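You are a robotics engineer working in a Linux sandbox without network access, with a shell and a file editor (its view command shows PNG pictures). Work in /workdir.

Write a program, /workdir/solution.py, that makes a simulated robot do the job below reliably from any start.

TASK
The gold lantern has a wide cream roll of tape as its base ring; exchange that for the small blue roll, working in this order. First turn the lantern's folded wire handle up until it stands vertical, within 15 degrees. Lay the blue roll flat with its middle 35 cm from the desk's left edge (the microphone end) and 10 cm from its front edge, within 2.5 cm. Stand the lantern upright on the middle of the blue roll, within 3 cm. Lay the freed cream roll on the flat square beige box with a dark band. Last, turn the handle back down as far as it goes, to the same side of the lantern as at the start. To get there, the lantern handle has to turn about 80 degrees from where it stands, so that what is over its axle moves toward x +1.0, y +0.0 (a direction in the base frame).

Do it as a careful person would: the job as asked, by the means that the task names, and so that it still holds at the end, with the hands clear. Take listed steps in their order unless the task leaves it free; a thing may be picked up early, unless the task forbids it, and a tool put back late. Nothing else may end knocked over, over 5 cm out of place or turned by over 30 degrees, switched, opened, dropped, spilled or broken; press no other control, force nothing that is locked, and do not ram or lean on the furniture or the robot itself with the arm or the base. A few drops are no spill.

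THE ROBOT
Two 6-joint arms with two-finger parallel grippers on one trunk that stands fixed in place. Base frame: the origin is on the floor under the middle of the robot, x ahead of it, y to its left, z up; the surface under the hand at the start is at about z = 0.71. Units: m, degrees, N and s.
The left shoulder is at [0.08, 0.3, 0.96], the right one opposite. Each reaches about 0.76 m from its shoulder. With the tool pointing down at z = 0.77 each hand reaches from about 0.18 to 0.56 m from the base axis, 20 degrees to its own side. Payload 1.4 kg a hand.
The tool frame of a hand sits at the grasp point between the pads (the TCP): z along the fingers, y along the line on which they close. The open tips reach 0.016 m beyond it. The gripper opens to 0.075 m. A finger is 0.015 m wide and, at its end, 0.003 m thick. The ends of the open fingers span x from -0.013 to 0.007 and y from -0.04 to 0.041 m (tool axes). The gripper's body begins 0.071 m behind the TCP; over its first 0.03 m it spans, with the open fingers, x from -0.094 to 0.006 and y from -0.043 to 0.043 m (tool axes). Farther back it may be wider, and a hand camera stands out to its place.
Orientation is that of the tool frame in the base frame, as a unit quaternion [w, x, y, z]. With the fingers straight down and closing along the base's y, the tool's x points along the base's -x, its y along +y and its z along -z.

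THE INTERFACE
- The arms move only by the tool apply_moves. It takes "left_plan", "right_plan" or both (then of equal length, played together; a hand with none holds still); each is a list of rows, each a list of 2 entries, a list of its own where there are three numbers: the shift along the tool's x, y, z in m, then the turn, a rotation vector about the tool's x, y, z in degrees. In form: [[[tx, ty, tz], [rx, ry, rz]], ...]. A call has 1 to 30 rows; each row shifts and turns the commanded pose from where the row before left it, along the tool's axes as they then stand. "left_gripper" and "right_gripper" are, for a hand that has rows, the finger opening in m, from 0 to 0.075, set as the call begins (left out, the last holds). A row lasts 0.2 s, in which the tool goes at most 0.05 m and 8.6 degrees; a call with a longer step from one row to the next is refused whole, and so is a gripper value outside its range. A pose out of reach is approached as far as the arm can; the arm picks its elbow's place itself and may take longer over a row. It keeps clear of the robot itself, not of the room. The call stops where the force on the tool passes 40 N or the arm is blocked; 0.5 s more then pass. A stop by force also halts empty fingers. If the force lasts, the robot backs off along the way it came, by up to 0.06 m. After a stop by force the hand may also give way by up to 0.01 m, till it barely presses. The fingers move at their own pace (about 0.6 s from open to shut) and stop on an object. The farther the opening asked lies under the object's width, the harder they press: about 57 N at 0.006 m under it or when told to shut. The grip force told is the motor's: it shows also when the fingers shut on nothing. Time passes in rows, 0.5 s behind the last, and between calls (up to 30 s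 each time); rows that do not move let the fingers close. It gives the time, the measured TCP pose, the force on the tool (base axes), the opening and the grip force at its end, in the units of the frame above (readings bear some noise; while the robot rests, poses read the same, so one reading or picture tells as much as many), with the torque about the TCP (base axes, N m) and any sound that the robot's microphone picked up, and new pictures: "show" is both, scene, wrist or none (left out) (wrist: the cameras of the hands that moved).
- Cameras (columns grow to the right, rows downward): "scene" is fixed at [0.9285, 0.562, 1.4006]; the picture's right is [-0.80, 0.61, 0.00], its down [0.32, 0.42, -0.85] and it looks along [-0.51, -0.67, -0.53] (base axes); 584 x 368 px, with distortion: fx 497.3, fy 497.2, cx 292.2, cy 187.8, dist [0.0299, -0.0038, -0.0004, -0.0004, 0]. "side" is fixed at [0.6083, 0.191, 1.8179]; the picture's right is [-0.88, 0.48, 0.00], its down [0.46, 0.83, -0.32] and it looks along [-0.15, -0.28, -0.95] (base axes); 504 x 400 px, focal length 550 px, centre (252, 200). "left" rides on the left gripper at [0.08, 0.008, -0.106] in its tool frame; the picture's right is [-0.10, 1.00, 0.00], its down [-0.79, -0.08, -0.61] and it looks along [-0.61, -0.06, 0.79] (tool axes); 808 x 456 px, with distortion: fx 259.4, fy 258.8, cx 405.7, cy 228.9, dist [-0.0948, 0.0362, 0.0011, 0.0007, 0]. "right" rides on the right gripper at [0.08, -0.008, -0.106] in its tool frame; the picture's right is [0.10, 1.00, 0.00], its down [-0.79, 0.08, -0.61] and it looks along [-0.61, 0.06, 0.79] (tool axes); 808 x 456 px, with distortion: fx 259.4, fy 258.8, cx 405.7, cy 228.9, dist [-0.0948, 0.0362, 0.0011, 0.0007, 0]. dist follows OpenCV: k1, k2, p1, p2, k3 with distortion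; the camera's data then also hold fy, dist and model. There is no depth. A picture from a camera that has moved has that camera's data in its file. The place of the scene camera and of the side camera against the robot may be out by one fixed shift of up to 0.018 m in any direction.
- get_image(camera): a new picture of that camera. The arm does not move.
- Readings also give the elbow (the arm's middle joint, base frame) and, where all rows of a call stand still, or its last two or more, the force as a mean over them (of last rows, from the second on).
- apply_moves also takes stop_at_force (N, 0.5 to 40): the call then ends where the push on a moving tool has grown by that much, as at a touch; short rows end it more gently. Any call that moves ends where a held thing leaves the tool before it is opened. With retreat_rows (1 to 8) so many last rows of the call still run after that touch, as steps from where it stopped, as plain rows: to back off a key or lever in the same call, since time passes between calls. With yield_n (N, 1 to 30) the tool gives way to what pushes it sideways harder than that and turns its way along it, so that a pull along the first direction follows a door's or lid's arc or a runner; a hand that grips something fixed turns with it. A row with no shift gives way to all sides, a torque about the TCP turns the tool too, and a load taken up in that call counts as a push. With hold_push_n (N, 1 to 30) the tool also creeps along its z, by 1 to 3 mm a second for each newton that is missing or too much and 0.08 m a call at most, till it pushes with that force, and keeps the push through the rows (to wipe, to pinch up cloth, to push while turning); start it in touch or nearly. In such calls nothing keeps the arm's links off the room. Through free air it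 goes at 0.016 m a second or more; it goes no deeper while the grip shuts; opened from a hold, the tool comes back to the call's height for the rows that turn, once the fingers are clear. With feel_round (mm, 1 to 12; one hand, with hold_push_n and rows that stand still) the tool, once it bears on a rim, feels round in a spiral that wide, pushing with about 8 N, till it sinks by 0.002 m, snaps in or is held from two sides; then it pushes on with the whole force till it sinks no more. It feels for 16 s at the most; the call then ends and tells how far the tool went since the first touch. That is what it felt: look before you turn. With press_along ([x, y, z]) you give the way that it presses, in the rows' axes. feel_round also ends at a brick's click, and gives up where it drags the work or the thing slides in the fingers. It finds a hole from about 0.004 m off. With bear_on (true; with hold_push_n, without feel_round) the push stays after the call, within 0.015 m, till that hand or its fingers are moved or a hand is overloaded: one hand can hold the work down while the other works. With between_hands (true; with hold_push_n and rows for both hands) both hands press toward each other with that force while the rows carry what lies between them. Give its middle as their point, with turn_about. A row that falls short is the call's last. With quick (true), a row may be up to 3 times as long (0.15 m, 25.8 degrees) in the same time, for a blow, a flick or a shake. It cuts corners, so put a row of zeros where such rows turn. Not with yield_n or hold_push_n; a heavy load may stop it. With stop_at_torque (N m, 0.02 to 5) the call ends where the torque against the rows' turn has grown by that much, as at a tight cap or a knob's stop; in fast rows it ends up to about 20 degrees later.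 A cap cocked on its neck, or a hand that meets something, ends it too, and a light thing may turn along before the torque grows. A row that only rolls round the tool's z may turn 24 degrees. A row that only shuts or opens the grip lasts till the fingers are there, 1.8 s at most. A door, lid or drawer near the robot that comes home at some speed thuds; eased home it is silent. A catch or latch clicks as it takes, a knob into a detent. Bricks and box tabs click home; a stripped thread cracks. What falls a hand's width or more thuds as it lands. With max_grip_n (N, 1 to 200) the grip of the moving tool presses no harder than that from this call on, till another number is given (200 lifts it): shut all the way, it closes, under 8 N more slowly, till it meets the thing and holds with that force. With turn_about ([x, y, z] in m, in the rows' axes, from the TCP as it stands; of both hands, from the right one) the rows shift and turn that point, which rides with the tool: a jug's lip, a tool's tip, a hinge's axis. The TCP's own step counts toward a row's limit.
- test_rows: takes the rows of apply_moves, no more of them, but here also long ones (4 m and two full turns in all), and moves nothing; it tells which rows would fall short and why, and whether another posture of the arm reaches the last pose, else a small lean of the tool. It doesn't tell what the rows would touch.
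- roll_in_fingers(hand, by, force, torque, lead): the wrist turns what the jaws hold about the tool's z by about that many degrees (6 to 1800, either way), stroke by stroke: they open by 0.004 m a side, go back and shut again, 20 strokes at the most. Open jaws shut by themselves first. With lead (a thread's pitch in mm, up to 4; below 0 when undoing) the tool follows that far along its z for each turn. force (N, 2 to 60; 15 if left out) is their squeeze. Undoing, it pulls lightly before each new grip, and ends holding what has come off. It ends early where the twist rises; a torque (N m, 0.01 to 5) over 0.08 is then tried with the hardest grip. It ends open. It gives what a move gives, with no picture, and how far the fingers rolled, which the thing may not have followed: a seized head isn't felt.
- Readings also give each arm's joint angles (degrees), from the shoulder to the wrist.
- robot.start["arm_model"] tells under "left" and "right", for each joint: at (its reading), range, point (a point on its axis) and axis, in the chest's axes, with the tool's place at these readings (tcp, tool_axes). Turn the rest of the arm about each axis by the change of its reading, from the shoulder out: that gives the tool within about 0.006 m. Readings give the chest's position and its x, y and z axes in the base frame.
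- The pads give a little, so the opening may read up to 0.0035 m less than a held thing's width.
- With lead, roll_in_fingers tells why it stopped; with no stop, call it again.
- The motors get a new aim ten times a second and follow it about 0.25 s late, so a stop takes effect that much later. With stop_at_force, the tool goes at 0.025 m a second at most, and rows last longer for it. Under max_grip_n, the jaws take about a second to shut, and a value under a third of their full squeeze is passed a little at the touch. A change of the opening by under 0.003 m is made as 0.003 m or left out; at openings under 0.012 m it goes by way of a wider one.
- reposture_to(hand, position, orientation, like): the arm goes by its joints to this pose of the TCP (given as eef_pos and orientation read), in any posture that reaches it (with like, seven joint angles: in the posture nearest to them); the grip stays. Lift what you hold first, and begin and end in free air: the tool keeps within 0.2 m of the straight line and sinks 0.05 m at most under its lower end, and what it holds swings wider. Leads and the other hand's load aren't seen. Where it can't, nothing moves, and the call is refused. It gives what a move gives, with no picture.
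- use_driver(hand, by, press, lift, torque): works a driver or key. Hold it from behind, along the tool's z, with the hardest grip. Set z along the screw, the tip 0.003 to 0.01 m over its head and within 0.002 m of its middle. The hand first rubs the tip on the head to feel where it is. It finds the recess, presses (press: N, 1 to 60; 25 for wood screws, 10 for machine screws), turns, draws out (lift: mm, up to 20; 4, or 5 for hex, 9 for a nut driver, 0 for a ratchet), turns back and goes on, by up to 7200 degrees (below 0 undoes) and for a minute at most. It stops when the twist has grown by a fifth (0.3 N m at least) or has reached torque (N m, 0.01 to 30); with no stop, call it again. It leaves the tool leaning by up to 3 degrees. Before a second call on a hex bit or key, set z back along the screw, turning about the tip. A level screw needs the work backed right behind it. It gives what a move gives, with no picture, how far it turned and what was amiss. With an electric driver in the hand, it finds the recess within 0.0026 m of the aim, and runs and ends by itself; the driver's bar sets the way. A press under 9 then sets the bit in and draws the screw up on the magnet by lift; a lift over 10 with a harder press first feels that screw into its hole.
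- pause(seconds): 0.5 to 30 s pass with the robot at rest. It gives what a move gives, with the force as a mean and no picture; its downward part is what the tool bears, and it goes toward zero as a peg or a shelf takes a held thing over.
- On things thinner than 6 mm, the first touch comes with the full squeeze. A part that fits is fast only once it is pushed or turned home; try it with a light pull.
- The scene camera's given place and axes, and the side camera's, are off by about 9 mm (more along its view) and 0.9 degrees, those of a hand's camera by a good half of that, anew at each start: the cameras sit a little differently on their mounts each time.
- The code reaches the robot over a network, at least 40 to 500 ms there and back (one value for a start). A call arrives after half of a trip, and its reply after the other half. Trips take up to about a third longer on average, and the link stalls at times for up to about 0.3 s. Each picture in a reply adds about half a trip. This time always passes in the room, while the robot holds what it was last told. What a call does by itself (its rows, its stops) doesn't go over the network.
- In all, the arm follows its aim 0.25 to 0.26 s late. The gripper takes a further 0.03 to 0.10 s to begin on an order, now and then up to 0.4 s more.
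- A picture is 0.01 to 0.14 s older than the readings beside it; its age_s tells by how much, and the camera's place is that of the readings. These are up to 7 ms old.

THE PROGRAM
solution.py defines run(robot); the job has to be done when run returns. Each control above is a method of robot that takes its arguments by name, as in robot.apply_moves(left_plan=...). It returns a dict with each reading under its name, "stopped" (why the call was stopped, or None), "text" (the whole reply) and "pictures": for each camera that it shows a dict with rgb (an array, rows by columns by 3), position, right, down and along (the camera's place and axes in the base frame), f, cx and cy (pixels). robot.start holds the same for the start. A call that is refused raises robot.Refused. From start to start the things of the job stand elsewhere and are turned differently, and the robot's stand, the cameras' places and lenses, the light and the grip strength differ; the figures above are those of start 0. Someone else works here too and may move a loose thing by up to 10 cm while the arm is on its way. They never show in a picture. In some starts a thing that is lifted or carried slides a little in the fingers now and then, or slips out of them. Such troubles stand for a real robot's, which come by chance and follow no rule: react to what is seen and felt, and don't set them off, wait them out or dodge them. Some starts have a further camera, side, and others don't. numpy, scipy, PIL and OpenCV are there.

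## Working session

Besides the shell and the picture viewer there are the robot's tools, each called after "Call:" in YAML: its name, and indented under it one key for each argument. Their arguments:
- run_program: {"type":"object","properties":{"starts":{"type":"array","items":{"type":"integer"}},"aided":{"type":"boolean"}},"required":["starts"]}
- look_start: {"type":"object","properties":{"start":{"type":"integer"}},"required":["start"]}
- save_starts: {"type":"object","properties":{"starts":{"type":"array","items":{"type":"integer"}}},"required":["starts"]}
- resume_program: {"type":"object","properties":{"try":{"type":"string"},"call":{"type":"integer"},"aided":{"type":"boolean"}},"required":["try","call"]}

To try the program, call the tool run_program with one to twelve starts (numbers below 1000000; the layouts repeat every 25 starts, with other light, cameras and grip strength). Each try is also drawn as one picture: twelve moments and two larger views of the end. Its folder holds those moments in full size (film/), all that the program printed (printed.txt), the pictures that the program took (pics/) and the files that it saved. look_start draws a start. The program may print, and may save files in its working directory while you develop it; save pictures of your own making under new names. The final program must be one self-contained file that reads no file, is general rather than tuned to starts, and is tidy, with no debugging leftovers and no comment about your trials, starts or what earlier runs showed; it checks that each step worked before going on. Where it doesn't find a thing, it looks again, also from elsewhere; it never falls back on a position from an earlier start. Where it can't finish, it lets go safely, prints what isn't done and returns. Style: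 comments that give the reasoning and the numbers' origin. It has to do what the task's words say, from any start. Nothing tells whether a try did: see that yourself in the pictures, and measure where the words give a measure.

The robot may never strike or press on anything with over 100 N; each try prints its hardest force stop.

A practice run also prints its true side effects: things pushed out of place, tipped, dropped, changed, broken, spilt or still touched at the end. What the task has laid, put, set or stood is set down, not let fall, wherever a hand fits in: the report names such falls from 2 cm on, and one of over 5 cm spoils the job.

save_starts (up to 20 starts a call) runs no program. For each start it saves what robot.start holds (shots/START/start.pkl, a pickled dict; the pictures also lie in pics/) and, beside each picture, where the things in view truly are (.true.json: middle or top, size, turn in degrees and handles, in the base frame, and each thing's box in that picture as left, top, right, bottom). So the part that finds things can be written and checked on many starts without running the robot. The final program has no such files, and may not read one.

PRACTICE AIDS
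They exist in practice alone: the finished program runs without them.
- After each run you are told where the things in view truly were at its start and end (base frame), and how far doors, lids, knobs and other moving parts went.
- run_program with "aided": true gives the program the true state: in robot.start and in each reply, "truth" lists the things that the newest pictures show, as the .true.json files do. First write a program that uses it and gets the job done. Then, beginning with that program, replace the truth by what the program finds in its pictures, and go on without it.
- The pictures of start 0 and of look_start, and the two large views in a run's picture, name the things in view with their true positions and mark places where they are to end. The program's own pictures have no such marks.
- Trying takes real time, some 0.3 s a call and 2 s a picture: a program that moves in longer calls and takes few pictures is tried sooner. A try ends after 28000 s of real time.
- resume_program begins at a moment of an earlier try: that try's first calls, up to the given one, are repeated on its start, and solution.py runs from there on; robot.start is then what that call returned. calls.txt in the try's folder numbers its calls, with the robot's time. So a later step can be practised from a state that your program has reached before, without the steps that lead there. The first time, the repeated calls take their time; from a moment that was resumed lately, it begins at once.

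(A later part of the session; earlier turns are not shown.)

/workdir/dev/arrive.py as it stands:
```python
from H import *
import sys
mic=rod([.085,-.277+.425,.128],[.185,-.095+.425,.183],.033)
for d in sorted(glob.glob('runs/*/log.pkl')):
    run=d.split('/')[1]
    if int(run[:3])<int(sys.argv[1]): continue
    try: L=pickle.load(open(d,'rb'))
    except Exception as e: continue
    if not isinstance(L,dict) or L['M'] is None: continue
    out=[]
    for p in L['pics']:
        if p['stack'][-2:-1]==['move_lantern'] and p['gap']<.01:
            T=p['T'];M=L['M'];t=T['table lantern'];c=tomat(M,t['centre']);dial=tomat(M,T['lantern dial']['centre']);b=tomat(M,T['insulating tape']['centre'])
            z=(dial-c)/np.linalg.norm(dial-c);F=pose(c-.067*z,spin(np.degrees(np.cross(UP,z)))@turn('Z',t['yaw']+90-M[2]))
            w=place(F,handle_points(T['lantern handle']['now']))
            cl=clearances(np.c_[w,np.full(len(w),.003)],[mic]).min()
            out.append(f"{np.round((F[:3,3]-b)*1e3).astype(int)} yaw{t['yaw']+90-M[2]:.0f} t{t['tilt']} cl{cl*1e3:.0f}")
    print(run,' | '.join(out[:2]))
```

Call:
run_program:
  starts: [223,228,211,8,32,40]
  aided: true

```text
start 223: the program ran to its end; ended at 223 s after 137 calls; force stops 0; side effects: none; picture: runs/030_start223/film.png
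truly, at the start (base frame, m): lantern handle middle [0.358, -0.12, 0.787], turned to 80.0 degrees (shut -80.0, open 80.0); insulating tape middle [0.407, -0.316, 0.722], turned -161.0 degrees; desk left side top [0.47, 0.12, 0.71], turned -90.0 degrees; table lantern middle [0.45, -0.12, 0.805], turned -90.0 degrees; masking tape middle [0.45, -0.12, 0.725], turned -90.0 degrees; sealed box of bass strings middle [0.595, -0.221, 0.72], turned -157.0 degrees; microphone mute button middle [0.471, 0.241, 0.893], slid to -0.0 (shut 0.0, open 0.002); microphone middle [0.464, 0.224, 0.86], turned to -0.0 degrees (shut -10.0, open 45.0); microphone arm middle [0.485, 0.346, 0.813], turned to 0.0 degrees (shut -50.0, open 15.0); microphone forearm middle [0.556, 0.34, 0.884], turned to -0.0 degrees (shut -40.0, open 60.0); lantern dial middle [0.45, -0.12, 0.876], turned to 120.0 degrees (shut 0.0, open 180.0); felt desk mat middle [0.513, -0.342, 0.711], turned -90.0 degrees; headset middle [0.55, 0.485, 0.801], turned -90.0 degrees; palm pad middle [0.429, -0.59, 0.72]; small monitor middle [0.728, -0.318, 0.846], turned to -0.0 degrees (shut 0.0, open 20.0); thumb ball middle [0.547, -0.569, 0.74], turned to -0.0 degrees (shut 0.0, open 360.0)
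truly, at the end (base frame, m): lantern handle middle [0.353, 0.053, 0.778], turned to 80.0 degrees (shut -80.0, open 80.0); insulating tape middle [0.443, 0.09, 0.719], turned -111.0 degrees; desk left side top [0.47, 0.12, 0.71], turned -90.0 degrees; table lantern middle [0.439, 0.084, 0.796], turned -70.0 degrees; masking tape middle [0.6, -0.218, 0.739], turned -89.0 degrees; sealed box of bass strings middle [0.595, -0.221, 0.72], turned -157.0 degrees; microphone mute button middle [0.471, 0.241, 0.893], slid to -0.0 (shut 0.0, open 0.002); microphone arm middle [0.485, 0.346, 0.813], turned to 0.0 degrees (shut -50.0, open 15.0); microphone forearm middle [0.556, 0.34, 0.884], turned to -0.0 degrees (shut -40.0, open 60.0); microphone middle [0.464, 0.224, 0.86], turned to -0.0 degrees (shut -10.0, open 45.0); lantern dial middle [0.439, 0.084, 0.867], turned to 120.0 degrees (shut 0.0, open 180.0); felt desk mat middle [0.513, -0.342, 0.711], turned -90.0 degrees; headset middle [0.55, 0.485, 0.801], turned -90.0 degrees; small monitor middle [0.728, -0.318, 0.846], turned to -0.0 degrees (shut 0.0, open 20.0)
truly, parts that move: lantern handle turns from -80 (shut) to 80 (open) degrees: 80 at the start, -0.8 to 80 on the way, 80 at the end; microphone mute button slides from 0 (shut) to 2 (open) mm: -0 at the start, -0 to -0 on the way, -0 at the end; microphone turns from -10 (shut) to 45 (open) degrees: -0 at the start, -0 to -0 on the way, -0 at the end; microphone arm turns from -50 (shut) to 15 (open) degrees: 0 at the start, 0 to 0 on the way, 0 at the end; microphone forearm turns from -40 (shut) to 60 (open) degrees: -0 at the start, -0 to -0 on the way, -0 at the end; lantern dial turns from 0 (shut) to 180 (open) degrees: 120 at the start, 120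 to 120 on the way, 120 at the end; small monitor turns from 0 (shut) to 20 (open) degrees: -0 at the start, -0 to -0 on the way, -0 at the end; thumb ball turns from 0 (shut) to 360 (open) degrees: -0 at the start, -0 to -0 on the way, -0 at the end

start 228: the program ran to its end; ended at 249 s after 135 calls; force stops 0; side effects: none; picture: runs/030_start228/film.png
truly, at the start (base frame, m): lantern handle middle [0.308, -0.12, 0.787], turned to 80.0 degrees (shut -80.0, open 80.0); insulating tape middle [0.351, -0.288, 0.722], turned -93.0 degrees; desk left side top [0.42, 0.12, 0.71], turned -90.0 degrees; table lantern middle [0.4, -0.12, 0.805], turned -90.0 degrees; masking tape middle [0.4, -0.12, 0.725], turned -90.0 degrees; sealed box of bass strings middle [0.458, -0.278, 0.72], turned -93.0 degrees; microphone mute button middle [0.421, 0.241, 0.893], slid to -0.0 (shut 0.0, open 0.002); microphone middle [0.414, 0.224, 0.86], turned to -0.0 degrees (shut -10.0, open 45.0); microphone arm middle [0.435, 0.346, 0.813], turned to 0.0 degrees (shut -50.0, open 15.0); lantern dial middle [0.4, -0.12, 0.876], turned to 120.0 degrees (shut 0.0, open 180.0); felt desk mat middle [0.463, -0.342, 0.711], turned -90.0 degrees; microphone forearm middle [0.506, 0.34, 0.884], turned to -0.0 degrees (shut -40.0, open 60.0); small monitor middle [0.678, -0.318, 0.846], turned to -0.0 degrees (shut 0.0, open 20.0); headset middle [0.5, 0.485, 0.801], turned -90.0 degrees; thumb ball middle [0.497, -0.569, 0.74], turned to -0.0 degrees (shut 0.0, open 360.0); small monitor stand middle [0.7, -0.318, 0.756], turned -90.0 degrees
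truly, at the end (base frame, m): lantern handle middle [0.301, 0.054, 0.778], turned to 80.0 degrees (shut -80.0, open 80.0); insulating tape middle [0.395, 0.088, 0.719], turned -42.0 degrees; desk left side top [0.42, 0.12, 0.71], turned -90.0 degrees; table lantern middle [0.387, 0.085, 0.796], turned -70.0 degrees; masking tape middle [0.459, -0.273, 0.739], turned -92.0 degrees; sealed box of bass strings middle [0.459, -0.278, 0.72], turned -93.0 degrees; microphone mute button middle [0.421, 0.241, 0.893], slid to -0.0 (shut 0.0, open 0.002); microphone forearm middle [0.506, 0.34, 0.884], turned to -0.0 degrees (shut -40.0, open 60.0); microphone arm middle [0.435, 0.346, 0.813], turned to 0.0 degrees (shut -50.0, open 15.0); microphone middle [0.414, 0.224, 0.86], turned to -0.0 degrees (shut -10.0, open 45.0); headset middle [0.5, 0.485, 0.801], turned -90.0 degrees; lantern dial middle [0.387, 0.085, 0.867], turned to 120.0 degrees (shut 0.0, open 180.0); felt desk mat middle [0.463, -0.342, 0.711], turned -90.0 degrees; small monitor middle [0.678, -0.318, 0.846], turned to -0.0 degrees (shut 0.0, open 20.0); brown phone middle [0.657, -0.059, 0.828], turned 1.0 degrees
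truly, parts that move: lantern handle turns from -80 (shut) to 80 (open) degrees: 80 at the start, -1.3 to 80 on the way, 80 at the end; microphone mute button slides from 0 (shut) to 2 (open) mm: -0 at the start, -0 to -0 on the way, -0 at the end; microphone turns from -10 (shut) to 45 (open) degrees: -0 at the start, -0 to -0 on the way, -0 at the end; microphone arm turns from -50 (shut) to 15 (open) degrees: 0 at the start, 0 to 0 on the way, 0 at the end; lantern dial turns from 0 (shut) to 180 (open) degrees: 120 at the start, 120 to 120 on the way, 120 at the end; microphone forearm turns from -40 (shut) to 60 (open) degrees: -0 at the start, -0 to -0 on the way, -0 at the end; small monitor turns from 0 (shut) to 20 (open) degrees: -0 at the start, -0 to -0 on the way, -0 at the end; thumb ball turns from 0 (shut) to 360 (open) degrees: -0 at the start, -0 to -0 on the way, -0 at the end

start 211: the program ran to its end; ended at 259 s after 163 calls; force stops 0; side effects: none; picture: runs/030_start211/film.png
truly, at the start (base frame, m): lantern handle middle [0.308, -0.12, 0.787], turned to 80.0 degrees (shut -80.0, open 80.0); insulating tape middle [0.37, -0.308, 0.722], turned 111.0 degrees; desk left side top [0.42, 0.12, 0.71], turned -90.0 degrees; table lantern middle [0.4, -0.12, 0.805], turned -90.0 degrees; masking tape middle [0.4, -0.12, 0.725], turned -90.0 degrees; sealed box of bass strings middle [0.488, -0.311, 0.72], turned -10.0 degrees; microphone mute button middle [0.421, 0.241, 0.893], slid to -0.0 (shut 0.0, open 0.002); microphone middle [0.414, 0.224, 0.86], turned to -0.0 degrees (shut -10.0, open 45.0); microphone arm middle [0.435, 0.346, 0.813], turned to 0.0 degrees (shut -50.0, open 15.0); lantern dial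 middle [0.4, -0.12, 0.876], turned to 120.0 degrees (shut 0.0, open 180.0); felt desk mat middle [0.463, -0.342, 0.711], turned -90.0 degrees; microphone forearm middle [0.506, 0.34, 0.884], turned to -0.0 degrees (shut -40.0, open 60.0); small monitor middle [0.678, -0.318, 0.846], turned to -0.0 degrees (shut 0.0, open 20.0); headset middle [0.5, 0.485, 0.801], turned -90.0 degrees; thumb ball middle [0.497, -0.569, 0.74], turned to -0.0 degrees (shut 0.0, open 360.0); small monitor stand middle [0.7, -0.318, 0.756], turned -90.0 degrees
truly, at the end (base frame, m): lantern handle middle [0.299, 0.049, 0.78], turned to 78.6 degrees (shut -80.0, open 80.0); insulating tape middle [0.387, 0.078, 0.719], turned 151.0 degrees; desk left side top [0.42, 0.12, 0.71], turned -90.0 degrees; table lantern middle [0.385, 0.078, 0.796], turned -71.0 degrees; masking tape middle [0.492, -0.308, 0.739], turned -90.0 degrees; sealed box of bass strings middle [0.489, -0.311, 0.72], turned -9.0 degrees; microphone mute button middle [0.421, 0.241, 0.893], slid to -0.0 (shut 0.0, open 0.002); microphone forearm middle [0.506, 0.34, 0.884], turned to -0.0 degrees (shut -40.0, open 60.0); microphone arm middle [0.435, 0.346, 0.813], turned to 0.0 degrees (shut -50.0, open 15.0); microphone middle [0.414, 0.224, 0.86], turned to -0.0 degrees (shut -10.0, open 45.0); lantern dial middle [0.385, 0.078, 0.867], turned to 120.0 degrees (shut 0.0, open 180.0); headset middle [0.5, 0.485, 0.801], turned -90.0 degrees; felt desk mat middle [0.463, -0.342, 0.711], turned -90.0 degrees; small monitor middle [0.678, -0.318, 0.846], turned to -0.0 degrees (shut 0.0, open 20.0); brown phone middle [0.657, -0.059, 0.828], turned 1.0 degrees
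truly, parts that move: lantern handle turns from -80 (shut) to 80 (open) degrees: 80 at the start, -0.7 to 80 on the way, 78.6 at the end; microphone mute button slides from 0 (shut) to 2 (open) mm: -0 at the start, -0 to -0 on the way, -0 at the end; microphone turns from -10 (shut) to 45 (open) degrees: -0 at the start, -0 to -0 on the way, -0 at the end; microphone arm turns from -50 (shut) to 15 (open) degrees: 0 at the start, 0 to 0 on the way, 0 at the end; lantern dial turns from 0 (shut) to 180 (open) degrees: 120 at the start, 120 to 120 on the way, 120 at the end; microphone forearm turns from -40 (shut) to 60 (open) degrees: -0 at the start, -0 to -0 on the way, -0 at the end; small monitor turns from 0 (shut) to 20 (open) degrees: -0 at the start, -0 to -0 on the way, -0 at the end; thumb ball turns from 0 (shut) to 360 (open) degrees: -0 at the start, -0 to -0 on the way, -0 at the end

start 8: the program ran to its end; ended at 265 s after 140 calls; force stops 0; side effects: none; picture: runs/030_start8/film.png
truly, at the start (base frame, m): lantern handle middle [0.55, 0.027, 0.787], turned to 80.0 degrees (shut -80.0, open 80.0); insulating tape middle [0.728, -0.105, 0.722], turned 6.0 degrees; desk left side top [0.46, 0.276, 0.71], turned -45.0 degrees; table lantern middle [0.615, 0.092, 0.805], turned -45.0 degrees; masking tape middle [0.615, 0.092, 0.725], turned -45.0 degrees; sealed box of bass strings middle [0.761, 0.148, 0.72], turned -126.0 degrees; microphone middle [0.382, 0.345, 0.86], turned to -0.0 degrees (shut -10.0, open 45.0); microphone arm middle [0.311, 0.446, 0.813], turned to 0.0 degrees (shut -50.0, open 15.0); microphone forearm middle [0.365, 0.492, 0.884], turned to -0.0 degrees (shut -40.0, open 60.0); headset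 middle [0.258, 0.59, 0.801], turned -45.0 degrees; steel tumbler middle [0.605, 0.401, 0.796], turned -45.0 degrees; lantern dial middle [0.615, 0.092, 0.876], turned to 120.0 degrees (shut 0.0, open 180.0); desk drawer middle [0.539, 0.285, 0.588], slid to 0.0 (shut 0.0, open 0.21)
truly, at the end (base frame, m): lantern handle middle [0.423, 0.13, 0.778], turned to 80.0 degrees (shut -80.0, open 80.0); insulating tape middle [0.466, 0.225, 0.719], turned 27.0 degrees; desk left side top [0.46, 0.276, 0.71], turned -45.0 degrees; table lantern middle [0.464, 0.212, 0.796], turned -26.0 degrees; masking tape middle [0.744, 0.152, 0.739], turned -66.0 degrees; sealed box of bass strings middle [0.761, 0.149, 0.72], turned -126.0 degrees; microphone mute button middle [0.375, 0.362, 0.893], slid to -0.0 (shut 0.0, open 0.002); microphone forearm middle [0.365, 0.492, 0.884], turned to -0.0 degrees (shut -40.0, open 60.0); microphone middle [0.382, 0.345, 0.86], turned to -0.0 degrees (shut -10.0, open 45.0); microphone arm middle [0.311, 0.446, 0.813], turned to 0.0 degrees (shut -50.0, open 15.0); lantern dial middle [0.464, 0.212, 0.867], turned to 120.0 degrees (shut 0.0, open 180.0); headset middle [0.258, 0.59, 0.801], turned -45.0 degrees; steel tumbler middle [0.605, 0.401, 0.796], turned -45.0 degrees
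truly, parts that move: lantern handle turns from -80 (shut) to 80 (open) degrees: 80 at the start, -1.3 to 80 on the way, 80 at the end; microphone turns from -10 (shut) to 45 (open) degrees: -0 at the start, -0 to -0 on the way, -0 at the end; microphone arm turns from -50 (shut) to 15 (open) degrees: 0 at the start, 0 to 0 on the way, 0 at the end; microphone forearm turns from -40 (shut) to 60 (open) degrees: -0 at the start, -0 to -0 on the way, -0 at the end; lantern dial turns from 0 (shut) to 180 (open) degrees: 120 at the start, 120 to 120 on the way, 120 at the end; desk drawer slides from 0 (shut) to 210 (open) mm: 0 at the start, 0 to 0 on the way, 0 at the end; microphone mute button slides from 0 (shut) to 2 (open) mm: -0 at the start, -0 to -0 on the way, -0 at the end; small monitor turns from 0 (shut) to 20 (open) degrees: -0 at the start, -0 to -0 on the way, -0 at the end

start 32: the program ran to its end; ended at 253 s after 140 calls; force stops 0; side effects: none; picture: runs/030_start32/film.png
truly, at the start (base frame, m): lantern handle middle [0.308, -0.12, 0.787], turned to 80.0 degrees (shut -80.0, open 80.0); insulating tape middle [0.353, -0.251, 0.722], turned -34.0 degrees; desk left side top [0.42, 0.12, 0.71], turned -90.0 degrees; table lantern middle [0.4, -0.12, 0.805], turned -90.0 degrees; masking tape middle [0.4, -0.12, 0.725], turned -90.0 degrees; sealed box of bass strings middle [0.506, -0.249, 0.72], turned 0.0 degrees; microphone mute button middle [0.421, 0.241, 0.893], slid to -0.0 (shut 0.0, open 0.002); microphone middle [0.414, 0.224, 0.86], turned to -0.0 degrees (shut -10.0, open 45.0); microphone arm middle [0.435, 0.346, 0.813], turned to 0.0 degrees (shut -50.0, open 15.0); lantern dial middle [0.4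, -0.12, 0.876], turned to 120.0 degrees (shut 0.0, open 180.0); felt desk mat middle [0.463, -0.342, 0.711], turned -90.0 degrees; microphone forearm middle [0.506, 0.34, 0.884], turned to -0.0 degrees (shut -40.0, open 60.0); small monitor middle [0.678, -0.318, 0.846], turned to -0.0 degrees (shut 0.0, open 20.0); headset middle [0.5, 0.485, 0.801], turned -90.0 degrees; thumb ball middle [0.497, -0.569, 0.74], turned to -0.0 degrees (shut 0.0, open 360.0); palm pad middle [0.379, -0.59, 0.72]
truly, at the end (base frame, m): lantern handle middle [0.307, 0.048, 0.779], turned to 79.4 degrees (shut -80.0, open 80.0); insulating tape middle [0.393, 0.083, 0.719], turned 0.0 degrees; desk left side top [0.42, 0.12, 0.71], turned -90.0 degrees; table lantern middle [0.393, 0.08, 0.796], turned -70.0 degrees; masking tape middle [0.509, -0.247, 0.739], turned -91.0 degrees; sealed box of bass strings middle [0.506, -0.249, 0.72], turned 0.0 degrees; microphone mute button middle [0.421, 0.241, 0.893], slid to -0.0 (shut 0.0, open 0.002); microphone forearm middle [0.506, 0.34, 0.884], turned to -0.1 degrees (shut -40.0, open 60.0); microphone arm middle [0.435, 0.346, 0.813], turned to 0.2 degrees (shut -50.0, open 15.0); microphone middle [0.414, 0.224, 0.86], turned to -0.0 degrees (shut -10.0, open 45.0); headset middle [0.5, 0.485, 0.801], turned -90.0 degrees; lantern dial middle [0.393, 0.08, 0.867], turned to 120.0 degrees (shut 0.0, open 180.0); felt desk mat middle [0.463, -0.342, 0.711], turned -90.0 degrees; small monitor middle [0.678, -0.318, 0.846], turned to -0.0 degrees (shut 0.0, open 20.0); brown phone middle [0.657, -0.059, 0.828], turned 1.0 degrees
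truly, parts that move: lantern handle turns from -80 (shut) to 80 (open) degrees: 80 at the start, -1.8 to 80 on the way, 79.4 at the end; microphone mute button slides from 0 (shut) to 2 (open) mm: -0 at the start, -0 to -0 on the way, -0 at the end; microphone turns from -10 (shut) to 45 (open) degrees: -0 at the start, -0 to -0 on the way, -0 at the end; microphone arm turns from -50 (shut) to 15 (open) degrees: 0 at the start, 0 to 0.2 on the way, 0.2 at the end; lantern dial turns from 0 (shut) to 180 (open) degrees: 120 at the start, 120 to 120 on the way, 120 at the end; microphone forearm turns from -40 (shut) to 60 (open) degrees: -0 at the start, -0.1 to -0 on the way, -0.1 at the end; small monitor turns from 0 (shut) to 20 (open) degrees: -0 at the start, -0 to -0 on the way, -0 at the end; thumb ball turns from 0 (shut) to 360 (open) degrees: -0 at the start, -0 to -0 on the way, -0 at the end

start 40: the program ran to its end; ended at 406 s after 245 calls; force stops 0; side effects: none; picture: runs/030_start40/film.png
truly, at the start (base frame, m): lantern handle middle [0.358, -0.12, 0.787], turned to 80.0 degrees (shut -80.0, open 80.0); insulating tape middle [0.412, -0.383, 0.722], turned 113.0 degrees; desk left side top [0.47, 0.12, 0.71], turned -90.0 degrees; table lantern middle [0.45, -0.12, 0.805], turned -90.0 degrees; masking tape middle [0.45, -0.12, 0.725], turned -90.0 degrees; sealed box of bass strings middle [0.597, -0.121, 0.72], turned -174.0 degrees; microphone mute button middle [0.471, 0.241, 0.893], slid to -0.0 (shut 0.0, open 0.002); microphone middle [0.464, 0.224, 0.86], turned to -0.0 degrees (shut -10.0, open 45.0); microphone arm middle [0.485, 0.346, 0.813], turned to 0.0 degrees (shut -50.0, open 15.0);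 microphone forearm middle [0.556, 0.34, 0.884], turned to -0.0 degrees (shut -40.0, open 60.0); lantern dial middle [0.45, -0.12, 0.876], turned to 120.0 degrees (shut 0.0, open 180.0); felt desk mat middle [0.513, -0.342, 0.711], turned -90.0 degrees; headset middle [0.55, 0.485, 0.801], turned -90.0 degrees; small monitor middle [0.728, -0.318, 0.846], turned to -0.0 degrees (shut 0.0, open 20.0); palm pad middle [0.429, -0.59, 0.72]; thumb ball middle [0.547, -0.569, 0.74], turned to -0.0 degrees (shut 0.0, open 360.0)
truly, at the end (base frame, m): lantern handle middle [0.372, 0.074, 0.76], turned to 79.5 degrees (shut -80.0, open 80.0); insulating tape middle [0.526, 0.134, 0.719], turned 167.0 degrees; desk left side top [0.47, 0.12, 0.71], turned -90.0 degrees; table lantern middle [0.463, 0.08, 0.777], turned -86.0 degrees; masking tape middle [0.599, -0.122, 0.739], turned -93.0 degrees; sealed box of bass strings middle [0.597, -0.121, 0.72], turned -174.0 degrees; microphone mute button middle [0.471, 0.241, 0.893], slid to -0.0 (shut 0.0, open 0.002); microphone arm middle [0.485, 0.346, 0.813], turned to 0.0 degrees (shut -50.0, open 15.0); microphone forearm middle [0.556, 0.34, 0.884], turned to -0.0 degrees (shut -40.0, open 60.0); microphone middle [0.464, 0.224, 0.86], turned to -0.0 degrees (shut -10.0, open 45.0); lantern dial middle [0.463, 0.08, 0.848], turned to 121.1 degrees (shut 0.0, open 180.0); felt desk mat middle [0.513, -0.342, 0.711], turned -90.0 degrees; headset middle [0.55, 0.485, 0.801], turned -90.0 degrees; small monitor middle [0.728, -0.318, 0.846], turned to -0.0 degrees (shut 0.0, open 20.0)
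truly, parts that move: lantern handle turns from -80 (shut) to 80 (open) degrees: 80 at the start, -7 to 80 on the way, 79.5 at the end; microphone mute button slides from 0 (shut) to 2 (open) mm: -0 at the start, -0 to -0 on the way, -0 at the end; microphone turns from -10 (shut) to 45 (open) degrees: -0 at the start, -0 to -0 on the way, -0 at the end; microphone arm turns from -50 (shut) to 15 (open) degrees: 0 at the start, 0 to 0 on the way, 0 at the end; microphone forearm turns from -40 (shut) to 60 (open) degrees: -0 at the start, -0 to -0 on the way, -0 at the end; lantern dial turns from 0 (shut) to 180 (open) degrees: 120 at the start, 118.3 to 121.1 on the way, 121.1 at the end; small monitor turns from 0 (shut) to 20 (open) degrees: -0 at the start, -0 to -0 on the way, -0 at the end; thumb ball turns from 0 (shut) to 360 (open) degrees: -0 at the start, -0 to -0 on the way, -0 at the end
```

```bash
cd /workdir && cat runs/030_start40/printed.txt; sed -n '/move_roll blue/,$p' runs/030_start40/log.txt | cut -c1-175 | grep -v "route to" | head -150
```

```text
>move_roll blue #32 t58.2
  fingers 4 [6 1 -4] [ 0.3  0.1 -0.1]
  pic8 r mat 28 jump[1 0 1][-0.2  0.   0.2] tcp[66 -390 87] q[-20.  13. 144. -19. -14. -13.]
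  spot blue True 0.56 sup 0.38 [72 -388 3] err[2 3 0]
  move [68 -388 54] miss [2 2 3 2 1] 
  pic9 r mat 28 jump[2 1 -1][ 0.  -0.1  0.1] tcp[66 -387 55] q[-19.  21. 146. -30. -14. -12.]
  spot blue True 0.56 sup 0.40 [70 -387 3] err[0 4 0]
  move [65 -387 31] miss [3 5 2] 
  move [65 -387 19] miss [3] 
  grip 0 gap 0.0604 bl[70 -390 4] cr[108 -128 3] bo[255 -129 3] la[108 -128 28] yaw0 h0.2
  move [68 -388 58] miss [5 1] 
  pic10 r mat 46 jump[9 -5 1][ 0.3  0.2 -0.9] tcp[95 67 53] q[45. 45. 99. -9. -5. -1.]
  move [95 70 40] miss [5 1] 
  down [55 58 60 41 38 35 30 23 21 21] goal [16] bl[99 73 1]t1 cr[108 -128 3] bo[255 -129 3] la[108 -128 28] yaw0 h0.2
  grip 0.075 gap 0.0752 bl[99 73 0] cr[108 -128 3] bo[255 -129 3] la[108 -128 28] yaw0 h0.2
= None bl[99 73 0] cr[108 -128 3] bo[255 -129 3] la[108 -128 28] yaw0 h0.2
>find blue #58 t104.1
  pic11 r mat 65 jump[-6 -4 0][0.1 0.  0. ] tcp[33 67 166] q[51. 46. 63. 57. 10. 54.]
  spot blue True 0.84 sup 0.25 [102 75 0] err[3 2 0]
>find lantern #60 t108.3
  pic12 r mat 78 jump[-2 2 -2][-0.3  0.2 -0.1] tcp[18 -160 266] q[27.  6. 98. 57. -2.  0.]
  lantern [109 -128 27] err[2 0 -1] tilt 0.4 yaw -2.3 h -0.3 sup [0.47 0.73 0.25] 0.76/0.62 true t0 y0 h0.2
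spot blue True 0.69 sup 0.23 [102 75 0] err[3 2 0]
>move_lantern blue #62 t111.4
  fingers 8 [6 1 -3] [ 0.2  0.2 -0.1]
  pic13 r mat 20 jump[0 -3 -4][0.3 0.5 0.1] tcp[61 -120 232] q[ 41.  -6. 161. -45.  39. 111.]
  lantern [112 -128 27] err[4 0 -1] tilt 0.4 yaw -3.0 h -3.0 sup [0.35 0.39 0.22] 0.69/0.62 true t0 y0 h0.2
  move [103 -123 226] miss [2 3 4 4 4] 
  pic14 r mat 18 jump[0 -1 0][ 0.1  0.2 -0. ] tcp[101 -125 222] q[ 35.   5. 156. -53.  34. 106.]
  lantern [112 -129 27] err[5 -1 -1] tilt 0.4 yaw -3.7 h -2.9 sup [0.51 0.26 0.25] 0.69/0.62 true t0 y0 h0.2
  move [127 -126 218] miss [2] 
  grip 0 gap 0.006 bl[99 73 0] cr[108 -128 3] bo[255 -129 3] la[112 -133 29]t1 yaw8 h-0.4
  move [127 -124 232] miss [9 1] 
  pic15 r mat 7 jump[2 -2 0][0.2 0.  0.6] tcp[113 65 237] q[ 48.  23. 128. -47.  26. 103.]
  lantern [108 54 47] err[4 4 3] tilt 0.8 yaw 29.1 h -1.7 sup [0.26 0.47 0.27] 0.69/0.62 true t1 y31 h-0.3
  move [110 82 226] miss [7 7 2] 
  pic16 r mat 8 jump[0 0 0][-0.1  0.1 -0.1] tcp[110 84 226] q[ 54.  27. 122. -40.  40. 110.]
  lantern [102 73 35] err[4 5 4] tilt 0.2 yaw 20.1 h -1.5 sup [0.29 0.48 0.31] 0.69/0.62 true t1 y22 h-0.3
  move [110 81 222] miss [2] 
  !! 79 stopped in row 2 (right hand): the arm was blocked; the commanded pose is now the measured one []
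  down [228 223 219 239 232 239 231 226 224 212] goal [210] bl[99 73 1]t1 cr[108 -128 3] bo[255 -129 3] la[94 64 20]t2 yaw22 h-1.6
  grip 0.045 gap 0.0448 bl[98 73 0] cr[108 -128 3] bo[255 -129 3] la[95 62 19] yaw22 h-0.6
  !! moved insulating tape [-4 -3 10] call 81
  !! moved table lantern [-29 -14 2] call 81
  !! turned lantern dial 120.0 118.7 call 81
= None bl[94 70 10]t21 cr[108 -128 3] bo[255 -129 3] la[66 48 21]t21 yaw22 h-0.6
>find lantern #82 t148.8
  !! moved insulating tape [90 56 -10] call 82
  !! moved table lantern [-10 4 -21] call 82
  !! turned lantern dial 118.7 118.3 call 82
  pic17 r mat 55 jump[-6 1 4][-0.1  0.3  0.4] tcp[9 27 234] q[51. 37. 63. 67.  4. 22.]
  lantern [58 54 3] err[3 1 3] tilt 0.9 yaw 14.2 h -8.9 sup [0.58 0.59 0.24] 0.54/0.68 true t0 y13 h-7.0
>swing_handle 0 #84 t153.9
  fingers 9 [6 1 -3] [ 0.3  0.2 -0.1]
  pic18 r mat 2 jump[0 0 0][-0.1 -0.   0. ] tcp[91 9 204] q[ 32.  43.  63.  62. -43. -64.]
  lantern [60 54 3] err[5 1 3] tilt 0.9 yaw 14.2 h -7.4 sup [0.59 0.36 0.14] 0.54/0.68 true t0 y13 h-7.0
  move [87 41 205] miss [26 26 30 14 9] 
  pic19 r mat 3 jump[0 0 0][0. 0. 0.] tcp[83 39 198] q[ 35.  41.  70.  50. -46. -59.]
  lantern [58 55 3] err[3 2 3] tilt 0.8 yaw 14.0 h -7.1 sup [0.58 0.04 0.13] 0.54/0.68 true t0 y13 h-7.0
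  move [79 59 189] miss [10 7 1] 
  grip 0.014 gap 0.014 bl[184 126 0] cr[108 -128 3] bo[255 -129 3] la[56 52 0] yaw13 h-7.0
  grip 0.045 gap 0.0448 bl[184 126 0] cr[108 -128 3] bo[255 -129 3] la[56 52 0] yaw13 h1.9
= None bl[184 126 0] cr[108 -128 3] bo[255 -129 3] la[56 52 0] yaw13 h1.9
>find lantern #99 t177.1
  pic20 r mat 43 jump[0 3 -1][ 0.5 -0.2  0. ] tcp[-41 11 230] q[55. 25. 82. 58.  5. 26.]
  lantern [56 53 5] err[0 1 5] tilt 0.5 yaw 10.5 h 1.1 sup [0.52 0.9  0.17] 0.61/0.68 true t0 y13 h1.9
spot blue False 0.30 sup 0.39 
>move_lantern blue #101 t182.2
  fingers 10 [6 1 -3] [ 0.3  0.1 -0.1]
  pic21 r mat 43 jump[3 2 1][ 0.1 -0.8 -0.4] tcp[-2 22 194] q[ 74.  24. 124. -19.  54. -52.]
  lantern [57 52 4] err[1 0 4] tilt 0.6 yaw 10.2 h 2.0 sup [0.48 0.25 0.24] 0.30/0.68 true t0 y13 h1.9
  move [35 43 203] miss [19 26 25 8 4] 
  pic22 r mat 46 jump[-1 0 -1][-0.1 -0.4 -0. ] tcp[34 43 199] q[ 70.  30. 118. -28.  53. -57.]
  lantern [59 53 4] err[4 0 4] tilt 0.7 yaw 12.1 h 0.3 sup [0.69 0.11 0.24] 0.30/0.68 true t0 y13 h1.9
  move [66 48 195] miss [20 6 1] 
  grip 0 gap 0.0064 bl[184 126 0] cr[108 -128 3] bo[255 -129 3] la[59 54 1]t1 yaw7 h0.9
  move [64 47 234] miss [14 5 3] 
  pic23 r mat 39 jump[-2 0 0][ 0.1 -0.3  0.1] tcp[100 45 221] q[ 59.  28. 118. -34.  36. -73.]
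  lantern [88 50 29] err[4 1 5] tilt 2.2 yaw 16.3 h -0.1 sup [0.64 0.41 0.29] 0.30/0.68 true t2 y16 h0.8
  move [107 66 227] miss [16 13 8 1] 
  pic24 r mat 28 jump[1 0 0][ 0.   0.3 -0.1] tcp[107 66 227] q[ 60.  30. 115. -36.  33. -77.]
  lantern [102 69 35] err[4 1 7] tilt 0.4 yaw 19.8 h -0.1 sup [0.64 0.44 0.26] 0.30/0.68 true t1 y20 h0.8
  move [107 66 223] miss [3] 
  down [214 219 227 226 221 212 205 197 196 196] goal [211] bl[184 126 0] cr[108 -128 3] bo[255 -129 3] la[99 71 0] yaw20 h1.1
  grip 0.045 gap 0.0452 bl[184 126 0] cr[108 -128 3] bo[255 -129 3] la[99 70 0] yaw20 h2.6
  !! turned lantern dial 118.3 121.1 call 129
= None bl[184 126 0] cr[108 -128 3] bo[255 -129 3] la[99 70 0] yaw20 h24.7
>find lantern #130 t224.9
  pic25 r mat 68 jump[0 -1 4][-0.2  0.8  0. ] tcp[10 25 236] q[51. 37. 62. 67.  4. 22.]
  lantern [101 71 3] err[2 0 3] tilt 0.6 yaw 22.5 h 24.6 sup [0.5  0.94 0.13] 0.64/0.61 true t0 y20 h25.0
>swing_handle 0 #132 t229.6
  fingers 11 [6 1 -3] [ 0.3  0.1 -0.1]
  pic26 r mat 31 jump[-1 -2 -1][ 0.1 -0.1  0.1] tcp[24 1 206] q[ 32.  16. 113.  24. -25. 101.]
  lantern [102 72 3] err[3 1 3] tilt 0.6 yaw 22.6 h 25.2 sup [0.69 0.54 0.19] 0.64/0.61 true t0 y20 h25.0
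  move [36 35 199] miss [23 24 28 17 2] 
  pic27 r mat 35 jump[-1 0 -1][-0.1 -0.2  0. ] tcp[37 34 198] q[ 35.  20. 113.  12. -26. 106.]
  lantern [102 74 4] err[3 1 4] tilt 0.6 yaw 19.5 h 25.8 sup [0.81 0.36 0.3 ] 0.64/0.61 true t0 y19 h26.1
  move [37 56 179] miss [23 12 3] 
  grip 0.014 gap 0.014 bl[184 126 0] cr[108 -128 3] bo[255 -129 3] la[100 73 0] yaw19 h26.1
  grip 0.045 gap 0.0448 bl[184 126 0] cr[108 -128 3] bo[255 -129 3] la[100 73 0] yaw19 h1.7
= None bl[184 126 0] cr[108 -128 3] bo[255 -129 3] la[100 73 0] yaw19 h1.7
>find lantern #148 t256.4
  pic28 r mat 65 jump[1 0 2][-0.3  0.8  0.1] tcp[4 26 220] q[51. 36. 67. 63.  4. 24.]
  lantern [103 74 2] err[4 1 2] tilt 0.8 yaw 16.6 h 2.5 sup [0.47 0.87 0.21] 0.62/0.59 true t0 y19 h1.7
spot blue False 0.35 sup 0.39 
>find cream #150 t262.3
  pic29 r mat 59 jump[1 2 -2][ 0.5 -0.4 -0. ] tcp[31 -141 163] q[ 31.  18. 108.  40.  10.  31.]
  spot cream True 0.91 sup 0.38 [109 -128 3] err[1 0 0]
>find box #152 t265.2
  pic30 r mat 65 jump[0 1 0][-0.4 -0.5 -0.2] tcp[177 -148 150] q[20. 47. 65. 53.  7. 21.]
  spot box True 0.69 sup 0.78 [255 -128 3] err[0 1 0]
>move_roll cream 0.02 #154 t267.3
  fingers 14 [6 1 -3] [ 0.3  0.1 -0.1]
  pic31 r mat 53 jump[1 -2 2][ 0.1 -0.1 -0.1] tcp[92 -105 73] q[ 34.  30. 116.   4.  18.  30.]
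  spot cream True 0.79 sup 0.48 [107 -127 3] err[-1 1 0]
  move [103 -80 56] miss [23 31 24 7 1] 
  pic32 r mat 45 jump[0 0 0][ 0.  -0.1 -0. ] tcp[104 -80 55] q[ 36.  35. 115.  -3.  18.  34.]
  spot cream True 0.76 sup 0.51 [107 -127 3] err[-1 1 0]
  move [103 -80 33] miss [14 4 2] 
  move [103 -80 21] miss [5 5 4] 
  grip 0 gap 0.0188 bl[184 126 0] cr[105 -128 4] bo[255 -129 3] la[100 73 0] yaw19 h1.7
  move [102 -81 59] miss [18 8 6] 
  pic33 r mat 31 jump[0 2 -2][-0.3 -0.   0. ] tcp[235 -102 38] q[26. 57. 75. 14. 15. 22.]
  move [251 -81 59] miss [36 14 3 3] 
  down [51 56 57 56 49 41 36 34 33 33] goal [35] bl[184 126 0] cr[257 -129 18]t1 bo[255 -129 3] la[100 73 0] yaw19 h1.7
  grip 0.048 gap 0.0476 bl[184 126 0] cr[257 -129 17] bo[255 -129 3] la[100 73 0] yaw19 h1.7
= None bl[184 126 0] cr[257 -130 17] bo[255 -129 3] la[100 73 0] yaw19 h1.7
>find cream #184 t305.5
  pic34 r mat 63 jump[0 0 0][ 0.1  0.1 -0.1] tcp[177 -145 168] q[21. 48. 58. 59.  8. 22.]
  spot cream True 0.57 sup 0.47 [258 -129 17] err[1 1 0]
spot box False 0.22 sup 0.47 
>find lantern #186 t307.1
  pic35 r mat 51 jump[1 -2 0][0.4 0.1 0.3] tcp[1 22 218] q[51. 36. 67. 64.  4. 24.]
  lantern [103 74 1] err[3 1 1] tilt 0.7 yaw 16.2 h 2.8 sup [0.46 0.86 0.25] 0.61/0.59 true t0 y19 h1.7
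>swing_handle 80.0 #188 t310.7
  fingers 16 [6 1 -3] [ 0.2  0.1 -0. ]
  pic36 r mat 27 jump[-2 0 -2][-0.  -0.1 -0.1] tcp[109 -13 191] q[ 18.  48.  79.  50. -57.  93.]
  lantern [103 75 2] err[4 1 2] tilt 0.6 yaw 19.7 h 1.0 sup [0.74 0.37 0.18] 0.61/0.59 true t0 y19 h1.7
  move [117 32 200] miss [30 28 18 8 11] 
  pic37 r mat 19 jump[-1 0 -1][-0.1 -0.2 -0. ] tcp[113 27 191] q[ 23.  53.  73.  47. -61.  97.]
  lantern [103 75 2] err[4 1 2] tilt 0.5 yaw 19.7 h 1.3 sup [0.83 0.26 0.18] 0.61/0.59 true t0 y19 h1.7
  move [108 53 188] miss [26 16 12] 
  grip 0.014 gap 0.0136 bl[184 126 0] cr[257 -130 17] bo[255 -129 3] la[100 73 0] yaw19 h1.7
  !! moved table lantern [-14 -9 10] call 203
  !! moved table lantern [7 1 -1] call 204
  fold t 12 h 80.0 miss [-16 -16 -9] [3.4 1.5 1.9]
  !! moved table lantern [14 3 -4] call 205
  fold t 6 h 80.0 miss [-9 -7 -3] [1.6 1.1 0.3]
  !! moved table lantern [13 2 -5] call 206
  grip 0.045 gap 0.0448 bl[184 126 0] cr[257 -130 17] bo[255 -129 3] la[120 70 0] yaw6 h80.0
```

```bash
cd /workdir && grep -n -B9 -A3 "!! turned micro" runs/030_start32/log.txt | cut -c1-190; cd dev; python3 arrive.py 30
```

```text
54-  move [115 -256 31] miss [1] 
55-  move [115 -256 19] miss [1] 
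56-  grip 0 gap 0.0599 bl[121 -264 4] cr[108 -128 3] bo[214 -257 3] la[108 -127 28] yaw0 h-1.2
57-  move [116 -258 58] miss [5 2] 
58-  route to [95 68 58] room [21 11 20] dev [109] cpu 1.7
59-  pic12 r mat 45 jump[4 -13 0][-0.   0.  -0.6] tcp[101 62 59] q[ 49.  43. 103.  -3.   5.   8.]
60-  move [95 68 40] miss [7 1] 
61-  down [59 62 40 36 35 30 26 19 18 18] goal [16] bl[102 75 1]t1 cr[108 -128 3] bo[214 -257 3] la[108 -127 28] yaw-1 h-1.2
62-  grip 0.075 gap 0.0748 bl[102 75 0] cr[108 -128 3] bo[214 -257 3] la[108 -127 28] yaw-1 h-1.2
63:  !! turned microphone arm 0.0 0.2 call 61
64:  !! turned microphone forearm -0.0 -0.1 call 61
65-= None bl[102 75 0] cr[108 -128 3] bo[214 -257 3] la[108 -127 28] yaw-1 h-1.2
66->find blue #62 t117.4
67-  route to [26 68 162] room [26 26 41] dev [18] cpu 1.1
030_start211 [11 -1 33] yaw13 t5 cl18 | [-9  1 18] yaw19 t1 cl17
030_start223 [  6 -31  39] yaw27 t2 cl32 | [-5 -7 21] yaw19 t1 cl10
030_start228 [ -4 -10  32] yaw19 t1 cl17 | [-9 -2 22] yaw20 t0 cl8
030_start32 [ 16 -11  34] yaw13 t4 cl16 | [-5  1 21] yaw22 t0 cl11
030_start40 [  5 -24  35] yaw31 t1 cl39 | [-1 -7 22] yaw22 t1 cl17
030_start8 [  6 -27  35] yaw31 t2 cl46 | [-4 -7 21] yaw18 t2 cl20
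```

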